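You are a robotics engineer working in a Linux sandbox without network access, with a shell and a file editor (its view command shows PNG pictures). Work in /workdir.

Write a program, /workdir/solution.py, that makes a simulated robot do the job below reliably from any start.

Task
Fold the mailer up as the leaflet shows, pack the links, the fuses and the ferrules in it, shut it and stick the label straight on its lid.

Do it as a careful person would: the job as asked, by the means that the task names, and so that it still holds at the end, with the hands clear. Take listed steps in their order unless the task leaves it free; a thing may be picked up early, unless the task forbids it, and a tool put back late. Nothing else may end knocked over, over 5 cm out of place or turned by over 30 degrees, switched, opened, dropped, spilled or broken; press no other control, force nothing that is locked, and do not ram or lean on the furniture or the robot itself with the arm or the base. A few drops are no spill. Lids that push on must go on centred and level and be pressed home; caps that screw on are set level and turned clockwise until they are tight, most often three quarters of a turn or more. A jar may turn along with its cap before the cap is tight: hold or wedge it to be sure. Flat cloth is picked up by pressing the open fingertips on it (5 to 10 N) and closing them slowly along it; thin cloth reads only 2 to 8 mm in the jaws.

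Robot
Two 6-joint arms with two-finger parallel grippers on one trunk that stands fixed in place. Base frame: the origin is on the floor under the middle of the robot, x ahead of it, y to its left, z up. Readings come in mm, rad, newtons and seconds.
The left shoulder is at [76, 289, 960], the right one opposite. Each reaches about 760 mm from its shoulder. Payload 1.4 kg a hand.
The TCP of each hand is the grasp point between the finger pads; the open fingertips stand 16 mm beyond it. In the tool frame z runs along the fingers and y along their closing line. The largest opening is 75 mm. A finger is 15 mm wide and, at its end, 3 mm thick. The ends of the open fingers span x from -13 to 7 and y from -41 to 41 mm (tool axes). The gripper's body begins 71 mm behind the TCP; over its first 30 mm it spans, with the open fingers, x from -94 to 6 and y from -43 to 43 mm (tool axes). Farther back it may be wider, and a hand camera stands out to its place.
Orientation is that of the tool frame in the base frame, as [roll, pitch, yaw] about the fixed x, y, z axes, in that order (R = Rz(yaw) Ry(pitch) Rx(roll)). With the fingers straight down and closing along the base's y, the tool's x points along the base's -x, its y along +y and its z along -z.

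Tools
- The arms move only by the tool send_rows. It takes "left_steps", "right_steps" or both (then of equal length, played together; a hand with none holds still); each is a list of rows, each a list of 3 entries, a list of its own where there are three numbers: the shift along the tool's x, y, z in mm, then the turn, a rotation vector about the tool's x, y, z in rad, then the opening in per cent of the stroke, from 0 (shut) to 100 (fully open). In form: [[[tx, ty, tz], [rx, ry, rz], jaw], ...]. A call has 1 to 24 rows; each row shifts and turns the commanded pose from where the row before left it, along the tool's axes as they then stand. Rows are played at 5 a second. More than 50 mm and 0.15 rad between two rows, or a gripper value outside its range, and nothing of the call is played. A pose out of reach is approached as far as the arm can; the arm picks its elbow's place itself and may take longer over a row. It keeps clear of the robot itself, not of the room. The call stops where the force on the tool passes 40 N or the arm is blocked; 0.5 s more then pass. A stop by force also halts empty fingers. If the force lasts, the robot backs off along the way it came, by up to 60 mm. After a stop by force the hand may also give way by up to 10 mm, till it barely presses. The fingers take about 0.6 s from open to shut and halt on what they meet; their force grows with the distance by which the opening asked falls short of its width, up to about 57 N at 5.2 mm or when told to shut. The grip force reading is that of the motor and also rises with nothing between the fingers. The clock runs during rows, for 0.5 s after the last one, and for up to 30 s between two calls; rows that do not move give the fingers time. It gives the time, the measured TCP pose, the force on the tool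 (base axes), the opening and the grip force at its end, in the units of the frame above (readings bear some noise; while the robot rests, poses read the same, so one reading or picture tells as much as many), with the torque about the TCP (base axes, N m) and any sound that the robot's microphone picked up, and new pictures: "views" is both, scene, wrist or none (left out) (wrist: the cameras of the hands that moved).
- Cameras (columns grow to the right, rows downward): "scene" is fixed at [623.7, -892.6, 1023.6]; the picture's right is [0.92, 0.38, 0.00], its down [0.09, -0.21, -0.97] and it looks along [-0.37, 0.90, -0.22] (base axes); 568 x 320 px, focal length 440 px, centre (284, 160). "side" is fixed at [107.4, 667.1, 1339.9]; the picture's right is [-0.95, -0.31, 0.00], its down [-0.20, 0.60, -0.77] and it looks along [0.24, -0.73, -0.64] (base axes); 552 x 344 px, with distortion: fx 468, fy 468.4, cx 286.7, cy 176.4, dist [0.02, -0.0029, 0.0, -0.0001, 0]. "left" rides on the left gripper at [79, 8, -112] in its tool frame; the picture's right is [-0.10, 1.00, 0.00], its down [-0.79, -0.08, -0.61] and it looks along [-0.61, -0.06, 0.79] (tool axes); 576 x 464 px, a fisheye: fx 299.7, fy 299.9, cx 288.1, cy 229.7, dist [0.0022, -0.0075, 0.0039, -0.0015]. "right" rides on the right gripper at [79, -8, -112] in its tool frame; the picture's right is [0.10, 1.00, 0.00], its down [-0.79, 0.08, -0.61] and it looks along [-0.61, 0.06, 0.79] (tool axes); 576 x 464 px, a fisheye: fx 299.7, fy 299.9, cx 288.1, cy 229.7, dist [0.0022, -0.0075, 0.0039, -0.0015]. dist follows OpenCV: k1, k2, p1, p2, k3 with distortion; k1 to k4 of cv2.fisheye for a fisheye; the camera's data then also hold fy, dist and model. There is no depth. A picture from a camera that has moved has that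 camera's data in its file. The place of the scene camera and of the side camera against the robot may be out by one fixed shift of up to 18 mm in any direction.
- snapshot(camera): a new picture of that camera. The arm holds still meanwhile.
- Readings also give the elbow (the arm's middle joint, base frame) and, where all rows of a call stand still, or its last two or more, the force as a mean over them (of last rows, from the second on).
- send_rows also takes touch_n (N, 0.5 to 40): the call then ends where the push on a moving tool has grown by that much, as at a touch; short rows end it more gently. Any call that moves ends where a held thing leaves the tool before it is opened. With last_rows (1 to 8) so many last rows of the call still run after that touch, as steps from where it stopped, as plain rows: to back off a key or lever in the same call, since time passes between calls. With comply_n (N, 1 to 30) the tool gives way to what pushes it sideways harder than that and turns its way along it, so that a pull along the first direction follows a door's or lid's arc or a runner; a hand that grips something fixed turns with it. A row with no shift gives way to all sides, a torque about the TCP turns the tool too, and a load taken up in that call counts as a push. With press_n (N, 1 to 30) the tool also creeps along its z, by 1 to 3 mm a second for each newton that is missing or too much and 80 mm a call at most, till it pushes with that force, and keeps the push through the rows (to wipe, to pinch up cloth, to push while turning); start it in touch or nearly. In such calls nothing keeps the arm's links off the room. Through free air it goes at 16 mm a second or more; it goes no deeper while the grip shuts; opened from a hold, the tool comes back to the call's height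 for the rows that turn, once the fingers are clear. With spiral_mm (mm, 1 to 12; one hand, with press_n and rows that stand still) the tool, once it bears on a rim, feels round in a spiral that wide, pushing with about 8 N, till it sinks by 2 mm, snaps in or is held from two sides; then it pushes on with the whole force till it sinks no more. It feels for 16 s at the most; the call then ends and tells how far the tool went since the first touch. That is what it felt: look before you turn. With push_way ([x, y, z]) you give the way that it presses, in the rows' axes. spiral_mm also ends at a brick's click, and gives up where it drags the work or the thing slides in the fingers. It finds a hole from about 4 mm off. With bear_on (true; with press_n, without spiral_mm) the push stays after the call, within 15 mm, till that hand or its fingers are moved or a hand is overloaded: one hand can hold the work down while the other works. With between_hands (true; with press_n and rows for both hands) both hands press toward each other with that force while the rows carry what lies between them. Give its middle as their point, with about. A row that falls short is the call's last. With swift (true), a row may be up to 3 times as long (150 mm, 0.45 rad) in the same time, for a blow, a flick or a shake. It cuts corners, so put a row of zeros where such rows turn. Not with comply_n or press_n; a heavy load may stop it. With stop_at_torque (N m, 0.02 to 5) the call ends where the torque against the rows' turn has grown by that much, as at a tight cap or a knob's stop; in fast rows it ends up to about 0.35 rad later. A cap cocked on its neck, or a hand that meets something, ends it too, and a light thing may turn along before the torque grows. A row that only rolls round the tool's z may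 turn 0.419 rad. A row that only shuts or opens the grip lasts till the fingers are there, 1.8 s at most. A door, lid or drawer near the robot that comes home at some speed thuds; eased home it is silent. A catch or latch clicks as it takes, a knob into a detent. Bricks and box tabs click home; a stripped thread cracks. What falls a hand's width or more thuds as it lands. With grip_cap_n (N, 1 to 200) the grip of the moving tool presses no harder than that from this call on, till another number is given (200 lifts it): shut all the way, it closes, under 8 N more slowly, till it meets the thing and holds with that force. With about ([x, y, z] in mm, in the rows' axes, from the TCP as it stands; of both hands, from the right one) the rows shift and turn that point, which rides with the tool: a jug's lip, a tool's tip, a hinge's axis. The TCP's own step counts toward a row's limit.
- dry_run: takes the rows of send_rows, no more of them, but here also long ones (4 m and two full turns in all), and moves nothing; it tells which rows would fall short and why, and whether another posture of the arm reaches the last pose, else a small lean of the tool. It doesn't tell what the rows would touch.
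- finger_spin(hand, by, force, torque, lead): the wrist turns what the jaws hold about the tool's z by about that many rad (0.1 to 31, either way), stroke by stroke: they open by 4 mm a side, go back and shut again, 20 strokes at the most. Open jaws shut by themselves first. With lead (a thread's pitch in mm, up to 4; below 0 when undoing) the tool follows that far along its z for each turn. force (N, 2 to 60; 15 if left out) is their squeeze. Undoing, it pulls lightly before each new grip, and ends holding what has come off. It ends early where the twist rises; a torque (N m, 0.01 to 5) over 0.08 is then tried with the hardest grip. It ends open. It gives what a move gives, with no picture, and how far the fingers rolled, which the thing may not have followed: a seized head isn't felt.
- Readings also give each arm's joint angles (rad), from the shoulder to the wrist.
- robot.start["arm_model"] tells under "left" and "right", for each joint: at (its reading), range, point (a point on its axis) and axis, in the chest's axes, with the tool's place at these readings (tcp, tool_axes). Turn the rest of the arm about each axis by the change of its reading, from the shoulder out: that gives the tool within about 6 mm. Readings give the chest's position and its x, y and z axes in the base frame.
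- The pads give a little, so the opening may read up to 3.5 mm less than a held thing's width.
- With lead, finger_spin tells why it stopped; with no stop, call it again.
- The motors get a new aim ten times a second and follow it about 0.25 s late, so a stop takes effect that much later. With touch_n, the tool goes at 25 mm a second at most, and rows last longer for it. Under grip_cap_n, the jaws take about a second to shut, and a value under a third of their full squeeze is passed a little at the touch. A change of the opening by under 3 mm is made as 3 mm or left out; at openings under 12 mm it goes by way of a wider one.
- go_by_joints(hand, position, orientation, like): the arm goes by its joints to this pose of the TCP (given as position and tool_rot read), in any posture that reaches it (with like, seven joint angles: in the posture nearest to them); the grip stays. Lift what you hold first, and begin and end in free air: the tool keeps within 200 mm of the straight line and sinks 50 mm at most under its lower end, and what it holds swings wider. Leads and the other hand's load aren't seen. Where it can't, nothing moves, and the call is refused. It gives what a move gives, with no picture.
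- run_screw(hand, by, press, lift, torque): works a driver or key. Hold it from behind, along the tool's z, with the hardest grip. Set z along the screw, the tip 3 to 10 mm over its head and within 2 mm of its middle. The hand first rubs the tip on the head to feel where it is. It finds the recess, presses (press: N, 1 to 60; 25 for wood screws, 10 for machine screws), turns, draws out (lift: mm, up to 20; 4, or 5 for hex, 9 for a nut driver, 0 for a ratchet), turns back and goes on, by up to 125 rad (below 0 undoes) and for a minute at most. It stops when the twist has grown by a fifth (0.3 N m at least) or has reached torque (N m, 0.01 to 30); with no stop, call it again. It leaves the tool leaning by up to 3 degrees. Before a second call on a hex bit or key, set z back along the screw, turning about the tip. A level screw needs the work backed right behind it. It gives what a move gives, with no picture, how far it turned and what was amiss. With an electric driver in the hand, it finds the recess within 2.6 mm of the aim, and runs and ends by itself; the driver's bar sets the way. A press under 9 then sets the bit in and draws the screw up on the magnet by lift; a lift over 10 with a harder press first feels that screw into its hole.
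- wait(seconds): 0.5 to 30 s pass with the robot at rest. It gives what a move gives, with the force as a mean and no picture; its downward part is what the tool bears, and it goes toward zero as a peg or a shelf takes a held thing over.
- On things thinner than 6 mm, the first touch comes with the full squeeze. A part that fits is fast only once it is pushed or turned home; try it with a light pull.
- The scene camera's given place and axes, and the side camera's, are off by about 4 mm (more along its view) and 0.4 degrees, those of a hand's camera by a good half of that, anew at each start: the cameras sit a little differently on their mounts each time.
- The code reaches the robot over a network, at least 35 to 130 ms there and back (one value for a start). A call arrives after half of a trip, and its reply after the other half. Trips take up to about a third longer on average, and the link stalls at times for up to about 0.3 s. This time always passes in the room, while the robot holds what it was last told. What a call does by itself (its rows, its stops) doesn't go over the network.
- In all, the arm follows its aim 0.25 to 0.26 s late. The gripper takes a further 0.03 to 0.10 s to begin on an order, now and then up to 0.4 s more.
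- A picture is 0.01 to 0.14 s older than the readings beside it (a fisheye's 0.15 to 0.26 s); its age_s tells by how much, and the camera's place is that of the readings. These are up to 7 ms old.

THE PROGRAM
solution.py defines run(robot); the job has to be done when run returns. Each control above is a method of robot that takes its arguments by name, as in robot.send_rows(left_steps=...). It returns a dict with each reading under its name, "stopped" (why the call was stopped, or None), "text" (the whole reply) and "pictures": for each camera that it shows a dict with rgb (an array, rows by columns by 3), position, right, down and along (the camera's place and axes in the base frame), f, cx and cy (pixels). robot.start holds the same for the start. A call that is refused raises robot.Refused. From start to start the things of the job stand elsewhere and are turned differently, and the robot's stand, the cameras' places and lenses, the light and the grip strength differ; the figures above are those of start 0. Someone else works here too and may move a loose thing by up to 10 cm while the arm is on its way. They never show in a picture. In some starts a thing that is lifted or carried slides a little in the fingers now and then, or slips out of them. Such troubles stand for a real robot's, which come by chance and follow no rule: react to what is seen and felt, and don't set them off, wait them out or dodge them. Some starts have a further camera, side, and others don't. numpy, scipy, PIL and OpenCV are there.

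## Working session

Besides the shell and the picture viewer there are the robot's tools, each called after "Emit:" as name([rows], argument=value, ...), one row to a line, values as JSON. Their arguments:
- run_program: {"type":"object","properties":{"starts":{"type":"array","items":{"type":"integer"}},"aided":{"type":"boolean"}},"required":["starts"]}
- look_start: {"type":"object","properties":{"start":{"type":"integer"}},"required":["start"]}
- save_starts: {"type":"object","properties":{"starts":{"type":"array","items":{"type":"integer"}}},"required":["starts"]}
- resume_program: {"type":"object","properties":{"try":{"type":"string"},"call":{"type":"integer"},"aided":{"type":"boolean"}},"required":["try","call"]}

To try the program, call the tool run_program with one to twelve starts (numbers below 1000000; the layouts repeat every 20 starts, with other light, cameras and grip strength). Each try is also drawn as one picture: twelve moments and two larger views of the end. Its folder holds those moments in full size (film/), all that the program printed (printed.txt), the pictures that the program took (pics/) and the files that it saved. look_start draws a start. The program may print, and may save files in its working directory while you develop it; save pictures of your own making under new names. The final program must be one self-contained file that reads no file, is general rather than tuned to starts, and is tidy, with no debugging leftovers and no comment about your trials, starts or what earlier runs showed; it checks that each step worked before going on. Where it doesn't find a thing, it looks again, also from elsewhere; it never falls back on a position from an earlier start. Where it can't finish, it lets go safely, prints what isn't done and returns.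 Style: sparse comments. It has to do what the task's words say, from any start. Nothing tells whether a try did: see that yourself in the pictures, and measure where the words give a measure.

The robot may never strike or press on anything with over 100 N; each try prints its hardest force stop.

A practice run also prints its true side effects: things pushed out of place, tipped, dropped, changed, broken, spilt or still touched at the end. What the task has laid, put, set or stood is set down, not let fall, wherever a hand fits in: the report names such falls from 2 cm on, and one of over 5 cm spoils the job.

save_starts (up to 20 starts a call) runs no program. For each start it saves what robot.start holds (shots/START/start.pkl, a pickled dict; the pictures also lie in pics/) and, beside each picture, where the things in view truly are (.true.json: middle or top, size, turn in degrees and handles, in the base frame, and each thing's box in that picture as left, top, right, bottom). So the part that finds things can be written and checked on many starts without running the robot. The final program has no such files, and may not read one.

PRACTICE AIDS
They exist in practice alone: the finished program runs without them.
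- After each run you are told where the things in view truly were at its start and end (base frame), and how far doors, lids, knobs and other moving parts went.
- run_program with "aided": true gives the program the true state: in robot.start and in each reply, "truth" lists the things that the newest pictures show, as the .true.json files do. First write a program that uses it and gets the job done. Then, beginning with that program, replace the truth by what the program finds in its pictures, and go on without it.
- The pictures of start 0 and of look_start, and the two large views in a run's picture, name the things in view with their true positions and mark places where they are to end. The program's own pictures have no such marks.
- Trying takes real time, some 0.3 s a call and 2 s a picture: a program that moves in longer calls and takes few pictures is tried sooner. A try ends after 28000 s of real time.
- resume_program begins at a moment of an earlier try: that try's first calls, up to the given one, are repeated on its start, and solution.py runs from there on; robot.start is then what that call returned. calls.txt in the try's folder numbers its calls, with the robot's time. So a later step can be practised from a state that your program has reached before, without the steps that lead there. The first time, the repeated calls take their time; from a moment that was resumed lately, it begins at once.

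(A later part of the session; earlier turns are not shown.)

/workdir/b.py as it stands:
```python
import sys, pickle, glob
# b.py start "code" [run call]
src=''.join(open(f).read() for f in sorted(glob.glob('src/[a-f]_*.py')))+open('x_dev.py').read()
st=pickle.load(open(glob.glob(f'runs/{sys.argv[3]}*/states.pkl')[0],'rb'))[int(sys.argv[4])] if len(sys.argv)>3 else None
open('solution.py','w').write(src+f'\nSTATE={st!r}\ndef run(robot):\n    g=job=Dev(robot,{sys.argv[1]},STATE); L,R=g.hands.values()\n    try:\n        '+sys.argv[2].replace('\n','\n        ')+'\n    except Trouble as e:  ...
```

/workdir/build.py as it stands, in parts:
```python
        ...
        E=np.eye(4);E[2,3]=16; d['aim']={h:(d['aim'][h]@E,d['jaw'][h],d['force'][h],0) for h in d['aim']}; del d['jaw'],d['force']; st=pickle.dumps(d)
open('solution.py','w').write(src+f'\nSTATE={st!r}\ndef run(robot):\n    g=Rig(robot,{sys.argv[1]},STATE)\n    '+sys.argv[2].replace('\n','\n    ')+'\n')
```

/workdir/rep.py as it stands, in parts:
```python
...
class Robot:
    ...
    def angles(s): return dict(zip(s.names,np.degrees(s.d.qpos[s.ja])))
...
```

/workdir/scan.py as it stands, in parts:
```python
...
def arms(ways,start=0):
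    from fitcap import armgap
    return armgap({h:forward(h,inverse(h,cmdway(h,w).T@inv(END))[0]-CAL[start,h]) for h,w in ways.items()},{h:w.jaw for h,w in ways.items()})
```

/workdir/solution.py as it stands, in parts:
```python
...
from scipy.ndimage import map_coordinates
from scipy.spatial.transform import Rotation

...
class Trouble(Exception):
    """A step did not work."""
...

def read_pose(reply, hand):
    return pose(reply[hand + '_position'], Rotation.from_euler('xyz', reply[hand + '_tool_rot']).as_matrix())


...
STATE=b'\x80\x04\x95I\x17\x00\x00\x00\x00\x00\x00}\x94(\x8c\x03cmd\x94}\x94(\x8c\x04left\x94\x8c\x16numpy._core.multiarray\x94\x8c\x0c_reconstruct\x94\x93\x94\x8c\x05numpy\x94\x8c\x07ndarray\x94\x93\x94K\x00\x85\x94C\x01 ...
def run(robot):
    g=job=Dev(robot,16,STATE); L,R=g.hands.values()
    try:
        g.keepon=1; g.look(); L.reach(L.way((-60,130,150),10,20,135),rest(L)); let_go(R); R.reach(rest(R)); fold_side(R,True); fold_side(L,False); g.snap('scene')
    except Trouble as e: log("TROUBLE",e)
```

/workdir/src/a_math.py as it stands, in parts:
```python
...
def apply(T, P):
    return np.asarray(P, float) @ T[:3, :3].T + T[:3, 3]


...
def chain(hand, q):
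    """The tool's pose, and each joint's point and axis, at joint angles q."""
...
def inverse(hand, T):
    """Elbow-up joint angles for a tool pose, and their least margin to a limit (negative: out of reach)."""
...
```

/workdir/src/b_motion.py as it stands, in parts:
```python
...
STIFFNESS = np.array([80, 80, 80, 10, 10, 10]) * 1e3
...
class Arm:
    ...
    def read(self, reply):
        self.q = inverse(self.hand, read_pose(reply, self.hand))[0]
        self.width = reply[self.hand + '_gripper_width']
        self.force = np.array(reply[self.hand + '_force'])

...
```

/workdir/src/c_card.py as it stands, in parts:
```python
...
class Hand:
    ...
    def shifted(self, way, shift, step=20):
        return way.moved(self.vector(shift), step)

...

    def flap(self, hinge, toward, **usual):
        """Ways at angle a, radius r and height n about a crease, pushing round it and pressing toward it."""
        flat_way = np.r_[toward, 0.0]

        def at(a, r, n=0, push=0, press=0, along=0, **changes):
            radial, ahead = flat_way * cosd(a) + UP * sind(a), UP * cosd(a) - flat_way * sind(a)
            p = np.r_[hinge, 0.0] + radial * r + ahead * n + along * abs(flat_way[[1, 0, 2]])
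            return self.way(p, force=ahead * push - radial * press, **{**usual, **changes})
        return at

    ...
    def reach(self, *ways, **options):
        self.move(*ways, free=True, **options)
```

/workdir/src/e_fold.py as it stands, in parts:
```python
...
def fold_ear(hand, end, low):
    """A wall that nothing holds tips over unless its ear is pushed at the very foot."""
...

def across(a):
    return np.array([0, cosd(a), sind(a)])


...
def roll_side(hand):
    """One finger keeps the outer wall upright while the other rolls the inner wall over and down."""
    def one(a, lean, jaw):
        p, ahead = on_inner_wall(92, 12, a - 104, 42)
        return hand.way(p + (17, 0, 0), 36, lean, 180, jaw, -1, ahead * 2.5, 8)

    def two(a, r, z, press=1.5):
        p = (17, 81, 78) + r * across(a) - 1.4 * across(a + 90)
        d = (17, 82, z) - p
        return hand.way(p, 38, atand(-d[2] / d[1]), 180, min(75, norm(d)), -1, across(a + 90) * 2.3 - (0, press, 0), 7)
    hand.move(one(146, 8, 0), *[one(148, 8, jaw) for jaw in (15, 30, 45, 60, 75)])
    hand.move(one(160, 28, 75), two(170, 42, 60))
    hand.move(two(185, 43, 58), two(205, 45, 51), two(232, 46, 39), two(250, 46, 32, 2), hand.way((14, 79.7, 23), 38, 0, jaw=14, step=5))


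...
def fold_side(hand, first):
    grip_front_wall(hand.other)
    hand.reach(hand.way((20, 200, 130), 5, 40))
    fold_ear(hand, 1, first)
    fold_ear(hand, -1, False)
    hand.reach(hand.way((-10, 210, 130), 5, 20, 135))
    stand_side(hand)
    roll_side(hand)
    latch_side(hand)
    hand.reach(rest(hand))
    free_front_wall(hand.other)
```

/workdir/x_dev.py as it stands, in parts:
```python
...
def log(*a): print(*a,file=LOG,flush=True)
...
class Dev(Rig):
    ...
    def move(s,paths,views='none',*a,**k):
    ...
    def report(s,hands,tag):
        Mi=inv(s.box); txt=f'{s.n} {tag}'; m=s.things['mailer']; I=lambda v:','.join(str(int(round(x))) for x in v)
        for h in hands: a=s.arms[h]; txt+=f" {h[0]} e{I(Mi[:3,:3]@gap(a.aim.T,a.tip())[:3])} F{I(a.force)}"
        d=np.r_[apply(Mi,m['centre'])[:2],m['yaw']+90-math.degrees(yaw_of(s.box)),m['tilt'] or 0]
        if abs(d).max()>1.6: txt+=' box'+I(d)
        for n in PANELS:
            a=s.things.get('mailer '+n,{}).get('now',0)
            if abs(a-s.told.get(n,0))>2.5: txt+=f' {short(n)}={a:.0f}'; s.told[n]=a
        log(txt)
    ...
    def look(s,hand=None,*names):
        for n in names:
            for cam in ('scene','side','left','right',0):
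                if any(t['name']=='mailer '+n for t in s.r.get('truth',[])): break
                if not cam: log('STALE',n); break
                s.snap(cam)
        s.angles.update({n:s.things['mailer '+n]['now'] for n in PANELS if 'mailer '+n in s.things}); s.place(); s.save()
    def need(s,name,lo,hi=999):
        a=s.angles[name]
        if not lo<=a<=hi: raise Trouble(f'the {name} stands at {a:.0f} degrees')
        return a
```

```bash
cd /workdir && cat steps.py | head -150
```

```text
def hold(g,h,u,v,back=0,out=40,cam=90,jaw=0,press=20,top=110,also={}):
    w=lambda z,**k: g.way(h,(u,v,z),back,out,cam,jaw,**k)
    g.go({h:[w(top),w(12),w(1,step=4),w(2,force=(0,0,-press))],**also},'held')
def release(g,h,up=110):
    A=g.aim[h]; g.go({h:[A._replace(force=A.force*0,step=5),A._replace(T=pose((0,0,up))@A.T,force=A.force*0,step=20)]})
def flap(g,h,hinge,way,**base):
    e=np.array([*way,0.]); o=np.array([*hinge,0.])
    def at(a,r,n=0,push=0,load=0,s=0,**k):
        rad=e*cosd(a)+UP*sind(a); tan=UP*cosd(a)-e*sind(a)
        return g.way(h,o+rad*r+tan*n+s*np.array([abs(e[1]),abs(e[0]),0]),force=tan*push-rad*load,**{**base,**k})
    return at
def turned(g,W,point,axis,a,**k):
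    return W._replace(T=g.M@screw(np.array(point,float),np.array(axis,float),D(a))@inv(g.M)@W.T,**k)
def side_hold(g,h,press=28,top=60,**k): hold(g,h,-8,145,0,40,90,60,press,top,**k)
def drag(g,x,y,yaw,u=20,v=180,out=15,press=7):
    goal=flat(x,y,721.4,D(yaw)); w=lambda h,z,**k: g.way(h,(u,v,z),0,out,180,**k)
    g.go({h:[w(h,90)] for h in HANDS}); g.go({h:[w(h,12),w(h,1,step=4),w(h,1.4,force=(0,0,-press))] for h in HANDS},'down')
    for i in range(3):
        d=gap(g.M,goal)
        if np.linalg.norm(d[:2])<6 and abs(d[5])<D(2): break
        P={}
        for h in HANDS:
            W=g.aim[h]; T=goal@inv(g.M)@W.T; m=T[:3,3]-W.T[:3,3]; F=W.force+m/max(np.linalg.norm(m),8)*press*.5
            P[h]=(W,T,F,np.linalg.norm(m))
        n=max(p[3] for p in P.values())/9
        g.go({h:[W._replace(force=F),W._replace(T=T,force=F,step=m/n),W._replace(T=T)] for h,(W,T,F,m) in P.items()},'drag',views='wrist')
        g.look()
    g.go({h:[g.aim[h]._replace(force=np.zeros(3)),w(h,60)] for h in HANDS})
def edge_lift(g,h,hinge,way,length,a0,angles,lean,F,P=6,deep=15,more=lambda a:{},**k):
    "the finger's face takes the raised edge and carries it round; lean(a) in degrees, away from the hinge"
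    o=OTHER[h]; at=flap(g,h,hinge,way,**k); key='out' if way[1] else 'back'; d=min(length*sind(a0),deep); half=2+.156*d
    def on(a,push=F,load=None,away=0,**kk):
        l=lean(a); w=a+l; psi=w-9
        r,n=(length-d*sind(w)+half*cosd(w),-1.4-d*cosd(w)-half*sind(w)) if psi<90 else (length-d,-4)
        return at(a,r+away,n,push,P*np.clip(1-psi/60,0,1) if load is None else load,**{key:l},**more(a),**kk)
    W=on(a0,0,0,10); low=d<deep
    g.go({h:[W._replace(T=pose((0,0,30+d))@W.T),W._replace(T=pose((0,0,5))@W.T,step=10),W._replace(step=2.5)]})
    g.go({h:[on(a0,-2*low,0,10),on(a0,-2*low,2,1,step=2.5),on(a0,-2*low)]+[on(a,step=7) for a in [a0+1]+angles]},'up',views='wrist')
    return on
def side_way(g,h,o,t,i,r=42,lean=30,back=25,jaw=0,push=0,u=0,n=1.4,**k):
    "the inner fingertip on the inner wall, r from its crease, at these three crease angles"
    e=lambda a:np.array([0,cosd(a),sind(a)]); a=o+t+i
    p=np.array([u,83.1,0])+71.1*e(o)+6.9*e(o+t)+r*e(a)-n*e(a+90)
    return g.way(h,p,back,lean,180,jaw,-1,force=e(a+90)*push,**k)
def base_hold(g,h,press=24,top=60): hold(g,h,5,62,9,43,90,38,press,top)
def side_on(g,h,o,t,i,d,lean,back,push=1,**k):
    "the finger's face behind the inner wall's far edge, its tip d past the edge"
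    e=lambda a:np.array([0,cosd(a),sind(a)]); a=o+t+i; f=99-lean
    E=np.array([0,83.1,0])+71.1*e(o)+6.9*e(o+t)+69*e(a)-1.4*e(a+90); m=max(a,f)
    return g.way(h,E-d*e(m)-2*e(m+90),back,lean,180,force=e(m+90)*push,**k)
def side_up(g,h):
    g.go({h:[g.way(h,(0,239,90),0,2)]})
    pin(g,h,(0,159),(0,1),71,to=68,P=11,follow=.35,back=0,out=2)
def side_up2(g,h,i0=15):
    d=min(69*sind(i0),20); W=side_on(g,h,0,0,i0,d,25,0,0); sh=lambda v,z,st: W._replace(T=pose(g.M[:3,:3]@(0,SIDE[h]*v,z))@W.T,step=st)
    g.go({h:[sh(25,30,20),sh(12,5,10),sh(10,1,3),sh(1,1,3)]})
    g.go({h:[side_on(g,h,*k,step=8) for k in ((2,8,i0+10,d,30,5),(12,10,i0+15,22,32,15),(30,10,i0+12,25,35,25),(55,8,i0+8,27,35,30),(80,8,i0+8,27,32,30),(92,10,i0+10,27,30,30))]},'stood',views='wrist')
def side_w(g,h,a,r,lean,jaw,push=2.5,**k): return side_way(g,h,90,40,a-130,r,lean,30,jaw,push,step=7,**k)
def side_v(g,h,z,jaw,back=30,**k): return g.way(h,(0,79.7,z),back,0,180,jaw,**{'step':6,**k})
def side_down(g,h):
    g.go({h:[side_w(g,h,205,45,10,62),side_w(g,h,232,45,6,46)]},'down',views='wrist')
    g.go({h:[side_v(g,h,28,30),side_v(g,h,26,16)]},'near',views='wrist')
    g.go({h:[side_v(g,h,26,0)]*5},'squeezed',views='wrist',grip_cap_n=30)
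def side_off(g,h): g.go({h:[side_v(g,h,26,30),side_v(g,h,26,45),side_v(g,h,110,45,step=15)]},'off',views='wrist')
def need(g,name,lo,hi=999):
    a=g.angle(name)
    if not lo<=a<=hi: log('FAILED',name,a); raise SystemExit('failed')
def ear_way(g,h,w,a,e,r,s,lean,az,cam,f=0,n=5,step=9,lift=0):
    "the tip behind an ear; the hand leans toward az (0 outward, 90 to the front)"
    e_=np.array([w*cosd(a),0,sind(a)]); m=np.array([-w*sind(a),0,cosd(a)]); V=np.array([0,1.,0])
    rad=V*cosd(e)+m*sind(e); tan=m*cosd(e)-V*sind(e); t=tand(lean)
    return g.way(h,np.array([51.5*w,79.9,lift])+e_*s+rad*r-tan*n,math.degrees(math.atan(t*sind(az))),math.degrees(math.atan(t*cosd(az))),cam,force=tan*f,step=step)
def shifted(g,h,W,u,v,z,step=20): return W._replace(T=pose(g.M[:3,:3]@(u,SIDE[h]*v,z))@W.T,step=step,force=W.force*0)
EARS={1:((0,28,50,75,100,125,155),(46,48,51,51,46,40,38),(2,22,35,47,58,76,88),(180,185,188,188,182,180,180)),-1:((0,30,60,90,125,155),(45,45,45,42,34,26),(26,12,3,0,-5,-18),(90,90,90,90,90,82))}
def ear_at(g,h,w,a,e,r=31,f=0,**k):
    K=EARS[w]; W=ear_way(g,h,w,np.interp(e,(40,90,150),(90,min(a,88),78)),e,r,np.interp(e,(40,90,155),(5,14,11)),*[np.interp(e,K[0],x) for x in K[1:]],f,**k)
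    return W._replace(force=W.force-UP*f*np.interp(e,(40,80),(.9,0)))
def ear2(g,h,w,secs=8,top=150):
    wall='front wall' if w<0 else 'back wall'; name=f'{h} {wall[:-5]} ear'; a=g.angle(wall); e0=g.angle(name); at=lambda *p,**k: ear_at(g,h,w,a,*p,**k)
    W=at(e0,38,n=20)
    g.go({h:[shifted(g,h,W,0,50,65,25),shifted(g,h,W,0,32,16),shifted(g,h,W,0,0,4,8)]})
    g.go({h:[at(e,r,2.3) for e,r in ((-12,38),(0,38),(20,38),(40,36),(60,33),(80,31),(100,30),(120,30),(138,30),(top,30)) if e>e0-5]},'ear2',views='wrist')
    g.wait(secs)
    g.go({h:[at(e) for e in (130,100,75)]+[shifted(g,h,at(75),0,30,10),shifted(g,h,at(75),0,60,70)]},'off',views='wrist')
def side_palm(g,h,forces=(12,22,32)):
    w=lambda z,jaw,F=0,**k: g.way(h,(20,79.7,z),38,0,180,jaw,force=(.2*F,0,-F),**{'step':5,**k})
    g.go({h:[side_v(g,h,26,15),w(22,15),w(11,13)]},'low',views='wrist'); g.at={h:(6,0,-87)}
    g.go({h:[w(11,0)]*5},'light',views='wrist',grip_cap_n=8)
    for F in forces: g.go({h:[w(9,0,F)]*3},f'palm{F}',views='wrist'); log(g.local(h),g.r[h+'_gripper_width'])
    g.go({h:[w(9,0,F)]*5},'both',views='wrist',grip_cap_n=40)
    g.go({h:[w(11,0),w(11,20),w(26,20)]},'eased',views='wrist'); g.at={}
def nudge(g,h,w,top=95):
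    wall='front wall' if w<0 else 'back wall'; a0=g.angle(wall)
    def at(a,f=0,gap=0,grow=0):
        s,v=(112,112) if w>0 else (48,55); t=np.array([-w*sind(a),0,cosd(a)])
        W=g.way(h,(w*(51.5+s*cosd(a)),v,s*sind(a)),*((0,58,180) if w>0 else (20,30,90)),force=t*f,step=10)
        return touch(g,W,h+' lid wing' if w>0 else wall,{wall:a},gap,grow)
    W=at(a0,0,10,8); A=lambda W: [shifted(g,h,W,0,50,20)] if w>0 else [shifted(g,h,W,0,20,60)]
    g.go({h:A(W)+[W,at(a0),at(85,.5+(w<0)*.5),at(top,.7+(w<0)*.9)]},'nudged',views='wrist')
    W=at(76,0,10,8); g.go({h:[at(85),W]+A(W)},'off',views='wrist')
def side_palm(g,h,forces=(10,20)):
    w=lambda z,jaw,F=0,**k: g.way(h,(20,79.7,z),38,0,180,jaw,force=(.2*F,0,-F),**{'step':5,**k})
    g.go({h:[side_v(g,h,30,15),w(28,15),w(23,13)]},'low',views='wrist'); g.at={h:(6,0,-80)}
    g.go({h:[w(23,0)]*5},'light',views='wrist',grip_cap_n=8)
    for F in forces: g.go({h:[w(16,0,F)]*3},f'palm{F}',views='wrist'); log(g.local(h),g.r[h+'_gripper_width'])
    g.go({h:[w(16,0,F)]*5},'both',views='wrist',grip_cap_n=40)
    g.go({h:[w(19,0),w(19,20),w(28,20)]},'eased',views='wrist'); g.at={}
def side_all(g,h):
    side_up(g,h); g.look(); i0=g.angle(h+' inner wall')+g.angle(h+' wall top'); assert i0>8; side_up2(g,h,i0); g.look(); need(g,h+' outer wall',60)
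    g.go({h:[side_w(g,h,150,42,26,75),side_w(g,h,181,45,16,75)]},'over',views='wrist'); side_down(g,h); side_palm(g,h); side_off(g,h)
def lid_at(g,h):
    at=flap(g,h,(51.5,0),(1,0),step=15)
    return lambda a,r,out,f=0,v=48,**k: at(a,r,-4,f,s=v,out=out,back=np.interp(a,(35,80,115,140),(30,0,0,-16)),**k)
def pin(g,h,hinge,way,length,to=60,P=9,follow=.5,fast=7,**k):
    o=OTHER[h]; H=g.aim[o]; at=flap(g,h,hinge,way,**k); key='out' if way[1] else 'back'; r=length+2
    g.go({h:[at(0,r+12,30),at(0,r+12,5,step=10),at(0,r+12,-1.4,step=2.5),at(0,r+12,-1.4,-5.5)]})
    g.go({h:[at(0,r+1,-1.4,-5,3,step=2.5)]+[at(0,r,-1.4,-5,P*f) for f in (.6,.8,1)],o:[H]*4+[H._replace(force=H.force+g.M[:3,:2]@(np.array(way)*(1,SIDE[h]))*3)]},'pinned')
    arc=lambda a,p,**kk: at(a,r,-1.4,1.5,p,**{key:k.get(key,0)+follow*max(a-8,0)},**kk)
    g.go({h:[at(0,r,-1.4,0,P),arc(10,P,step=fast*.7)]+[arc(a,p,step=fast) for a,p in zip(np.linspace(10,to,4)[1:],(P,P*.8,P*.6))]},'creased',views='wrist')
    g.go({h:[arc(to,0),at(to,length+25,10,step=10,**{key:k.get(key,0)+follow*(to-8)})],o:[H]},'let',views='wrist')
def handle(g,h=L):
    o=OTHER[h]; k=dict(back=4,out=2)
    g.go({h:[g.way(h,(84,141,90),**k)],o:[g.way(o,(88,30,110),10,40,150)]})
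    hold(g,o,88,30,10,40,150)
    pin(g,h,(84,79.9),(0,1),47,to=50,**k); need(g,h+' back ear',15)
def pinch(g,h=L):
    o=OTHER[h]; release(g,o,60); hold(g,o,-73,60,-5,36,102,0,press=18,top=60)
    at=flap(g,h,(92,79.9),(0,1),out=45,back=-24,step=8,jaw=40,pad=1)
    g.go({h:[at(0,62,45),at(0,60,4),at(0,44,3,step=5)]},'under')
    g.go({h:[at(a,r,-1.4,1.5) for a,r in ((14,41),(30,37),(45,32),(45,26))]+[at(45,26,-1.4,jaw=3)]+[at(45,26,0,jaw=0)]*3},'pinch',views='wrist',grip_cap_n=35)
def tilt(g,h=L,top=57):
    o=OTHER[h]; W=g.aim[h]._replace(T=g.tip(h))
    lift=lambda a,f=0: turned(g,W,(-51.5,0,0),(0,-1,0),a,step=12,force=g.M[:3,:3]@np.array([-sind(a),0,cosd(a)])*f)
    g.go({h:[lift(a,1.5) for a in (15,30,45,top)]},'tilt',views='wrist'); g.wait(6)
    g.go({h:[lift(42,.5),lift(28)]}); A=g.aim[o]; g.go({o:[A._replace(force=A.force*0),shifted(g,o,A,-10,25,50)]})
    g.go({h:[lift(14),lift(0)],o:[g.way(o,(-60,140,80),0,45,95),g.way(o,(-3,158,60),0,45,90,70)]},'down',views='wrist'); need(g,'front wall',15)
    hold(g,o,-3,158,0,45,90,70,30,top=60)
def back_wall(g,h=L):
    W=g.aim[h]
    lift=lambda a,W=W,f=.5: turned(g,W,(51.5,0,0),(0,-1,0),a,step=12,force=g.M[:3,:3]@np.array([-sind(a),0,cosd(a)])*f)
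    g.go({h:[lift(a) for a in (15,30,45,65)]},'65',views='wrist'); g.wait(5)
    g.go({h:[lift(42),lift(27,f=0),lift(27,f=0)._replace(jaw=30),lift(27,W._replace(T=W.T@pose((0,0,-45)),jaw=30),0)]},'rest',views='wrist'); need(g,'back wall',15)
def back_over(g,h=L,F=14):
    arc=lid_at(g,h); a0=g.angle('back wall')
    g.go({h:[g.way(h,(130,175,150),20,55,180),arc(a0+12,190,58,v=115),arc(a0-14,188,62,v=108),arc(a0-14,188,64)]},'behind')
    g.go({h:[arc(a,r,out,f) for a,r,out,f in ((a0,187,64,.5),(45,183,64,1),(65,174,64,1),(80,155,60,1),(100,130,50,1.5),(120,108,45,1.8))]},'120',views='wrist')
    g.look(); g.go({h:[arc(a,r,45,f,step=8) for a,r,f in ((130,80,2.5),(140,57,3.6))]},'140',views='wrist'); g.look(); need(g,'back wall',125)
    g.go({h:[arc(a,57,45,step=8)._replace(force=g.M[:3,:3]@(-.2*f,0,-f)) for a,f in ((146,F*.6),(154,F))]},'over',views='wrist')
    g.wait(8); g.snap(h)
    g.go({h:[arc(a,r,out) for a,r,out in ((136,62,45),(118,100,50),(98,135,60),(74,140,60))]+[arc(66,140,60,v=160)]},'off',views='both')
```

```bash
cd /workdir && sed -n 150,264p steps.py | grep -n "def " ; awk '/^def front_over/,/^def [a-z_]*\(/' steps.py | head -30; grep -n -A14 "^def front_over" steps.py | tail -16; grep -n -A10 "^def walls" steps.py; grep -n -A8 "^def touch" steps.py x_*.py
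```

```text
2:def front_over(g,h=L,F=14):
12:def walls(g):
17:def side_open(g,h):
21:def side_open(g,h):
26:def side_two(g,h,a,r,z,v=82,f=2.3,press=1.5,back=30):
31:def side_roll(g,h):
39:def side_two(g,h,a,r,z,v=82,f=2.3,press=1.5,back=38,u=17):
42:def side_roll(g,h):
47:def side_palm(g,h,forces=(10,20,28),cap=8):
55:def side_latch(g,h):
56:    def w(z,F,roll=0,jaw=14): return turned(g,g.way(h,(14,79.7,z),38,0,180,jaw,force=(0,-.22*F,-F),step=5),(0,SIDE[h]*79,74),(SIDE[h],0,0),roll)
63:def wall_hold(g,h,press=24):
66:def second(g,h):
68:def side_all(g,h):
71:def sync(g,h):
73:def ear_at(g,h,w,a,e,r=31,f=0,low=1,**k):
77:def ear2(g,h,w,secs=8,top=150,low=1):
84:def second(g,h):
86:def bear(g,h,F):
90:def side_latch(g,h):
91:    def w(z,F,roll=0,jaw=14): return turned(g,g.way(h,(14,79.7,z),38,0,180,jaw,force=(0,-.2*F,-F),step=5),(0,SIDE[h]*79,74),(SIDE[h],0,0),roll)
92:    def show():
102:def side_latch(g,h):
104:    def w(z,F,roll=0,jaw=14,P=2.5): return turned(g,g.way(h,(14,V,z),38,0,180,jaw,force=(0,-P*(F>0),-F),step=5),(0,S*V,76),(S,0,0),roll)
105:    def palm(): T=inv(g.M)@g.tip(h); return apply(T,(6,0,-88)),T
106:    def show(): P,T=palm(); log('  palm',P.round(1),'roll %.1f'%math.degrees(math.atan2(T[1,2]*S,-T[2,2])),g.r[h+'_gripper_width'],g.r[h+'_grasp_force'],g.r[OTHER[h]+'_force'])
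def front_over(g,h=L,F=14):
151:def front_over(g,h=L,F=14):
152-    o=OTHER[h]; a0=g.angle('front wall')
153-    if g.aim[o].force[2]>-5: hold(g,o,-8,148,0,42,90,66,30,top=60)
154-    g.go({h:[g.way(h,(-30,200,130),0,20,130),g.way(h,(-110,150,110),2,0,90),g.way(h,(-118,-30,75),2,0,90)]})
155-    edge_lift(g,h,(-51.5,-35),(-1,0),71,a0,[a for a in (20,35,50,70,90) if a>a0+8],lambda a:np.interp(a,(20,55),(2,14)),2.5,P=4,cam=90,more=lambda a:dict(out=np.interp(a,(15,50),(0,22))))
156-    at=flap(g,h,(-51.5,-25),(-1,0),cam=90,step=10,back=8,out=25)
157-    g.look(); g.go({h:[at(a,57,-4,f) for a,f in ((100,2.7),(118,2.8),(140,3.4))]},'140',views='wrist'); g.look(); need(g,'front wall',125)
158-    g.go({h:[at(a,57,-4)._replace(force=g.M[:3,:3]@(.2*f,0,-f)) for a,f in ((146,F*.6),(154,F))]},'over',views='wrist')
159-    g.wait(8); g.snap(h)
160-    g.go({h:[at(a,57,-4) for a in (140,120,100,80,70)]+[shifted(g,h,at(68,57,-4),0,0,70)]},'off',views='wrist')
161-def walls(g):
162-    handle(g); g.look(); pinch(g); tilt(g); back_wall(g); g.look(); back_over(g); g.look()
163-    if g.M[0,3]<360: release(g,R,60); drag(g,370,g.M[1,3],0); g.look()
164-    front_over(g); g.look()
165-
161:def walls(g):
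162-    handle(g); g.look(); pinch(g); tilt(g); back_wall(g); g.look(); back_over(g); g.look()
163-    if g.M[0,3]<360: release(g,R,60); drag(g,370,g.M[1,3],0); g.look()
164-    front_over(g); g.look()
165-
166-def side_open(g,h):
167-    g.go({h:[side_w(g,h,155,42,28,j,2) for j in (0,10,20,30,40,50,60,70,75)]},'open',views='wrist')
168-    g.go({h:[side_w(g,h,181,45,16,75)]},'over',views='wrist'); need(g,h+' outer wall',70)
169-
170-def side_open(g,h):
171-    w=lambda a,lean,jaw,f=2.5: side_way(g,h,92,12,a-104,42,lean,30,jaw,f,step=8)
x_card.py:23:def touch(g,W,name,ang,gap=0,grow=0,side=-1):
x_card.py-24-    "W shifted along the panel's normal till the fingers are gap from its outer (side=-1) or inner face"
x_card.py-25-    F=g.M@hinge_frame(name,ang); P=apply(inv(F)@W.T,SKIN[:,:3]+SKIN[:,3:]*(0,W.jaw/2,0)); O=np.float32(PAN[name][4])
x_card.py-26-    on=np.array([cv2.pointPolygonTest(O,(p[0],p[1]),True) for p in P])>-grow
x_card.py-27-    return W._replace(T=pose(F[:3,2]*side*(1.4+gap-(P[on,2]*side).min()))@W.T) if on.any() else W
```

```bash
cd /workdir && cat runs/076*/log.txt | tr -s ' ' | cut -c1-150; ls runs/076*/pics | tail -30
```

```text
57 run l e0,1,-1 F-1,-1,0
58 let_go r e0,1,4 F1,0,-2
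59 run r e1,0,-2 F-3,0,-2
60 grip_front_wall l e-1,-1,-1 F-2,0,2
61 grip_front_wall l e2,0,2 F-2,1,0 box2,0,0,0
62 grip_front_wall l e-2,4,-3 F1,-1,21 box2,0,0,0
63 fold_side r e-1,-1,-1 F-4,1,0 box2,0,0,0
64 fold_ear r e1,-2,-2 F0,0,2 box2,0,0,0
66 fold_ear r e9,11,9 F-3,-3,2 box2,0,0,0 back=76 RbackE=166
68 fold_ear r e0,3,2 F2,2,-4 box2,0,0,0 RbackE=99
69 fold_ear r e-4,-3,-3 F1,-2,3
70 fold_ear r e-5,4,1 F-3,-3,2 RfrontE=170
72 fold_ear r e2,1,0 F0,1,-2 RfrontE=101
73 fold_side r e0,0,0 F-4,0,-1
74 stand_side r e0,0,0 F-5,0,2
75 pin r e0,1,1 F0,0,2
76 pin r e-1,-1,-1 F-1,0,6
77 pin r e0,2,0 F-3,-13,6 l e-1,2,-2 F1,4,19
78 pin r e-1,0,-6 F3,-2,0 Rtop=12 Rinner=56
79 pin r e0,1,1 F0,-1,-1 l e-1,3,-3 F-1,0,21 Rtop=-1 Rinner=25
80 stand_side r e-2,-1,-1 F-1,-2,1
82 stand_side r e0,1,-1 F-3,-3,2 Router=83 Rtop=11 Rinner=53
83 roll_side r e-3,10,0 F2,4,1 Router=88 Rinner=62
84 roll_side r e-6,-2,-6 F-1,-3,6 Router=91 Rinner=81
 ! 85 stopped in row 10 (right hand): the held thing left the tool; the commanded pose is now the measured one
 ! 87 stopped in row 4 (right hand): the held thing left the tool; the commanded pose is now the measured one
89 roll_side r e7,0,7 F-2,-2,6 box2,-2,0,0 RfrontE=90 RbackE=90 Rtop=53 Rinner=121
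90 latch_side r e5,0,5 F-1,-6,10 box2,-2,0,0
91 latch_side r e7,3,4 F0,0,8 box2,-2,0,0
92 latch_side r e4,1,5 F0,1,24 box2,-2,0,0 Rtop=56 Rinner=116
93 latch_side r e7,1,5 F3,4,4 box2,-2,0,0
94 latch_side r e4,-1,5 F1,3,24 box2,-2,0,0
95 latch_side r e8,0,5 F2,6,5 box2,-2,0,0
96 latch_side r e4,-3,4 F0,4,25 box2,-2,0,0 Rtop=60
97 latch_side r e1,7,-2 F1,1,-1 box2,-2,0,0 Rtop=49 Rinner=102
98 latch_side r e-2,2,-3 F-2,-2,0 box2,-2,0,0 Router=51 Rtop=34 Rinner=69
TROUBLE the right tab did not click home
112_right.json
112_right.png
113_right.json
113_right.png
114_left.json
114_left.png
115_right.json
115_right.png
117_left.json
117_left.png
118_right.json
118_right.png
119_right.json
119_right.png
120_right.json
120_right.png
121_right.json
121_right.png
122_right.json
122_right.png
123_right.json
123_right.png
125_right.json
125_right.png
126_right.json
126_right.png
127_right.json
127_right.png
128_right.json
128_right.png
```

```bash
cd /workdir && python3 - <<'E'
import re
p='src/e_fold.py'; s=open(p).read()
s=s.replace('''def across(a):''','''def nudge_back_wall(hand):
    """Folding an ear pushes its wall out; a touch on the lid's wing rights it."""
    job = hand.job
    at = hand.flap((51.5, 0), (1, 0), out=58, along=112, step=10)
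    for top in (98, 102, 106):
        start = job.angles['back wall']
        if start >= 85:
            return
        clear = hand.shifted(at(start - 3, 112, -22), (0, 55, 25))
        hand.reach(hand.shifted(clear, (-50, 25, 20)), clear)
        hand.move(at(start - 3, 112, -22), at(start, 112, -11), at(85, 112, -8, 0.5), at(top, 112, -7.4, 0.7))
        hand.reach(at(85, 112, -8), at(start, 112, -20), clear, hand.shifted(clear, (-50, 25, 20)), views='wrist')
        job.look(hand, 'back wall')
    job.need('back wall', 82)


def across(a):''')
s=s.replace('''    fold_ear(hand, 1, first)
    fold_ear(hand, -1, False)
''','''    fold_ear(hand, 1, first)
    fold_ear(hand, -1, False)
    nudge_back_wall(hand)
''')
s=s.replace('''    hand.move(one(160, 28, 75), two(170, 42, 60))
    hand.move(two(185, 43, 58),''','''    hand.move(one(160, 28, 75), two(170, 42, 60), two(185, 43, 58),''')
open(p,'w').write(s)
p='x_dev.py'; s=open(p).read()
s=s.replace('''        d=np.r_[apply(Mi''','''        if getattr(s,'bias',0) and 'left_moment' in s.r:
            for h in hands:
                a=s.arms[h]; T,pts,tu=chain(h,a.q); tq=np.cross(tu,T[:3,3]-pts)@a.force+tu@np.array(s.r[h+'_moment'])*1e3
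                txt+=' b'+I(1e3*(inverse(h,a.command)[0]-a.q+tq/STIFFNESS))
        d=np.r_[apply(Mi''')
open(p,'w').write(s)
E
python3 b.py 16 "g.bias=1; nudge_back_wall(R); R.reach(R.way((-10, 210, 130), 5, 20, 135)); stand_side(R); roll_side(R); latch_side(R)" 076 72
```

```text
(no output)
```

```bash
cd /workdir && ls runs | tail -3
```

```text
074_start16
075_start16
076_start16
```

Emit:
resume_program(try="076_start16", call=72, aided=true)

```text
start 16: the program crashed; ended at 217 s after 0 calls; force stops 0; side effects: mb box front is still touched; picture: runs/077_start16/film.png
truly, at the start (base frame, mm): mailer middle [324.0, 10.0, 721.0], turned -87.0 degrees; links middle [565.0, -179.0, 737.0], turned -4.0 degrees; mailer inside top [328.0, 10.0, 723.0], turned -87.0 degrees; fuses middle [560.0, -257.0, 737.0], turned -4.0 degrees; ferrules middle [554.0, -334.0, 737.0], turned -4.0 degrees; label middle [441.0, 424.0, 795.0], turned -91.0 degrees; mailer left outer wall middle [318.0, 129.0, 721.0], turned to -0.0 degrees (shut 90.0, open 0.0); mailer left wall top middle [316.0, 168.0, 721.0], turned to -0.0 degrees (shut 90.0, open 0.0); mailer left back ear middle [404.0, 117.0, 721.0], turned to 0.0 degrees (shut 90.0, open 0.0); mailer left front ear middle [233.0, 109.0, 721.0], turned to -0.0 degrees (shut 90.0, open 0.0); mailer left inner wall middle [314.0, 206.0, 721.0], turned to -0.0 degrees (shut 90.0, open 0.0); mailer back wall middle [411.0, 15.0, 721.0], turned to -0.0 degrees (shut 90.0, open 0.0); mailer front wall middle [237.0, 6.0, 721.0], turned to 0.0 degrees (shut 90.0, open 0.0); mailer left lid wing middle [491.0, 117.0, 721.0], turned to 0.0 degrees (shut 90.0, open 0.0); mailer lid middle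 [496.0, 19.0, 721.0], turned to -0.0 degrees (shut 90.0, open 0.0); mailer right outer wall middle [330.0, -109.0, 721.0], turned to -0.0 degrees (shut 90.0, open 0.0)
truly, at the end (base frame, mm): mailer middle [371.0, 10.0, 722.0], turned -90.0 degrees; links middle [565.0, -179.0, 737.0], turned -4.0 degrees; mailer inside top [375.0, 10.0, 723.0], turned -90.0 degrees; fuses middle [560.0, -257.0, 737.0], turned -4.0 degrees; ferrules middle [554.0, -334.0, 737.0], turned -4.0 degrees; label middle [441.0, 424.0, 795.0], turned -91.0 degrees; mailer front wall middle [320.0, 10.0, 757.0], turned to 90.1 degrees (shut 90.0, open 0.0); mailer left front ear middle [315.0, 112.0, 756.0], turned to -14.5 degrees (shut 90.0, open 0.0); mailer right wall top middle [371.0, -148.0, 722.0], turned to 0.7 degrees (shut 90.0, open 0.0); mailer right inner wall middle [371.0, -186.0, 722.0], turned to 0.1 degrees (shut 90.0, open 0.0); mailer left outer wall middle [372.0, 129.0, 722.0], turned to 0.0 degrees (shut 90.0, open 0.0); mailer right front ear middle [342.0, -66.0, 755.0], turned to 100.7 degrees (shut 90.0, open 0.0); mailer right outer wall middle [371.0, -109.0, 722.0], turned to -0.0 degrees (shut 90.0, open 0.0); mailer right lid wing middle [450.0, -88.0, 838.0], turned to 0.1 degrees (shut 90.0, open 0.0); mailer right back ear middle [409.0, -67.0, 760.0], turned to 99.0 degrees (shut 90.0, open 0.0); mailer back wall middle [431.0, 10.0, 756.0], turned to 76.5 degrees (shut 90.0, open 0.0)
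truly, parts that move: mailer left outer wall turns from 90 (shut) to 0 (open) degrees: -0 at the start, -0 to -0 on the way, 0 at the end; mailer left wall top turns from 90 (shut) to 0 (open) degrees: -0 at the start, -0.1 to -0 on the way, -0.1 at the end; mailer left back ear turns from 90 (shut) to 0 (open) degrees: 0 at the start, -23.5 to 0 on the way, -23.5 at the end; mailer left front ear turns from 90 (shut) to 0 (open) degrees: -0 at the start, -14.5 to -0 on the way, -14.5 at the end; mailer left inner wall turns from 90 (shut) to 0 (open) degrees: -0 at the start, -0 to 0.1 on the way, 0.1 at the end; mailer back wall turns from 90 (shut) to 0 (open) degrees: -0 at the start, -0 to 87.6 on the way, 76.5 at the end; mailer front wall turns from 90 (shut) to 0 (open) degrees: 0 at the start, 0 to 90.2 on the way, 90.1 at the end; mailer left lid wing turns from 90 (shut) to 0 (open) degrees: 0 at the start, 0 to 0 on the way, 0 at the end
Traceback (most recent call last):
  File "solution.py", line 670, in run
    g.bias=1; nudge_back_wall(R); R.reach(R.way((-10, 210, 130), 5, 20, 135)); stand_side(R); roll_side(R); latch_side(R)
              ~~~~~~~~~~~~~~~^^^
  File "solution.py", line 506, in nudge_back_wall
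    clear = hand.shifted(at(start - 3, 112, -22), (0, 55, 25))
                         ~~^^^^^^^^^^^^^^^^^^^^^
  File "solution.py", line 399, in at
    return self.way(p, force=ahead * push - radial * press, **{**usual, **changes})
           ~~~~~~~~^^^^^^^^^^^^^^^^^^^^^^^^^^^^^^^^^^^^^^^^^^^^^^^^^^^^^^^^^^^^^^^^
TypeError: Hand.way() got an unexpected keyword argument 'along'
```

```bash
cd /workdir && python3 - <<'E'
p='src/c_card.py'; s=open(p).read()
s=s.replace("def flap(self, hinge, toward, **usual):","def flap(self, hinge, toward, along=0, **usual):")
s=s.replace("def at(a, r, n=0, push=0, press=0, along=0, **changes):","def at(a, r, n=0, push=0, press=0, along=along, **changes):")
open(p,'w').write(s)
E
cat > b.py <<'E'
import sys, pickle, glob, os
# b.py start "code" [run call]
src=''.join(open(f).read() for f in sorted(glob.glob('src/[a-f]_*.py')))+open('x_dev.py').read()
st=pickle.load(open(glob.glob(f'runs/{sys.argv[3]}*/states.pkl')[0],'rb'))[int(sys.argv[4])] if len(sys.argv)>3 else None
code=src+f'\nSTATE={st!r}\ndef run(robot):\n    g=job=Dev(robot,{sys.argv[1]},STATE); L,R=g.hands.values()\n    try:\n        '+sys.argv[2].replace('\n','\n        ')+'\n    except Trouble as e: log("TROUBLE",e)\n'
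open('solution.py','w').write(code)
# stub run: catches slips and joint limits
import numpy as np
os.makedirs('/tmp/stub',exist_ok=True); start=pickle.load(open(f'shots/{sys.argv[1]}/start.pkl','rb')) if not st else None; os.chdir('/tmp/stub')
N={}; exec(compile(code.replace("raise Trouble(","log('stub',"),'solution.py','exec'),N)
class Stub:
    shot=lambda s,t:0
    def __init__(s):
        s.T=dict(pickle.loads(st)['cmd']) if st else {h:N['read_pose'](start,h) for h in N['HANDS']}; s.j={h:75 for h in s.T}; s.start=s.r()
        if not st:
            import json; s.start['truth']=[t for f in glob.glob(f'/workdir/shots/{sys.argv[1]}/pics/*.true.json') for t in (lambda d:d if isinstance(d,list) else d['things'])(json.load(open(f)))]
    def r(s):
        d=dict(stopped=None,text='heard: click',pictures={})
        for h,T in s.T.items(): d.update({h+'_position':T[:3,3],h+'_tool_rot':N['Rotation'].from_matrix(T[:3,:3]).as_euler('xyz'),h+'_gripper_width':s.j[h],h+'_force':[0,0,0],h+'_moment':[0,0,0],h+'_grasp_force':0})
        return d
    def send_rows(s,**k):
        for h in s.T:
            for a,b,j in k.get(h+'_steps',[]): s.T[h]=s.T[h]@N['twist'](np.r_[a,b]); s.j[h]=j*.75
        return s.r()
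    wait=snapshot=lambda s,**k:s.r()
N['run'](Stub())
print(''.join(l for l in open('log.txt') if 'LIMIT' in l)[:600],end='')
E
python3 b.py 16 "g.bias=1; nudge_back_wall(R); R.reach(R.way((-10, 210, 130), 5, 20, 135)); stand_side(R); roll_side(R); latch_side(R)" 076 72
```

```text
(no output)
```

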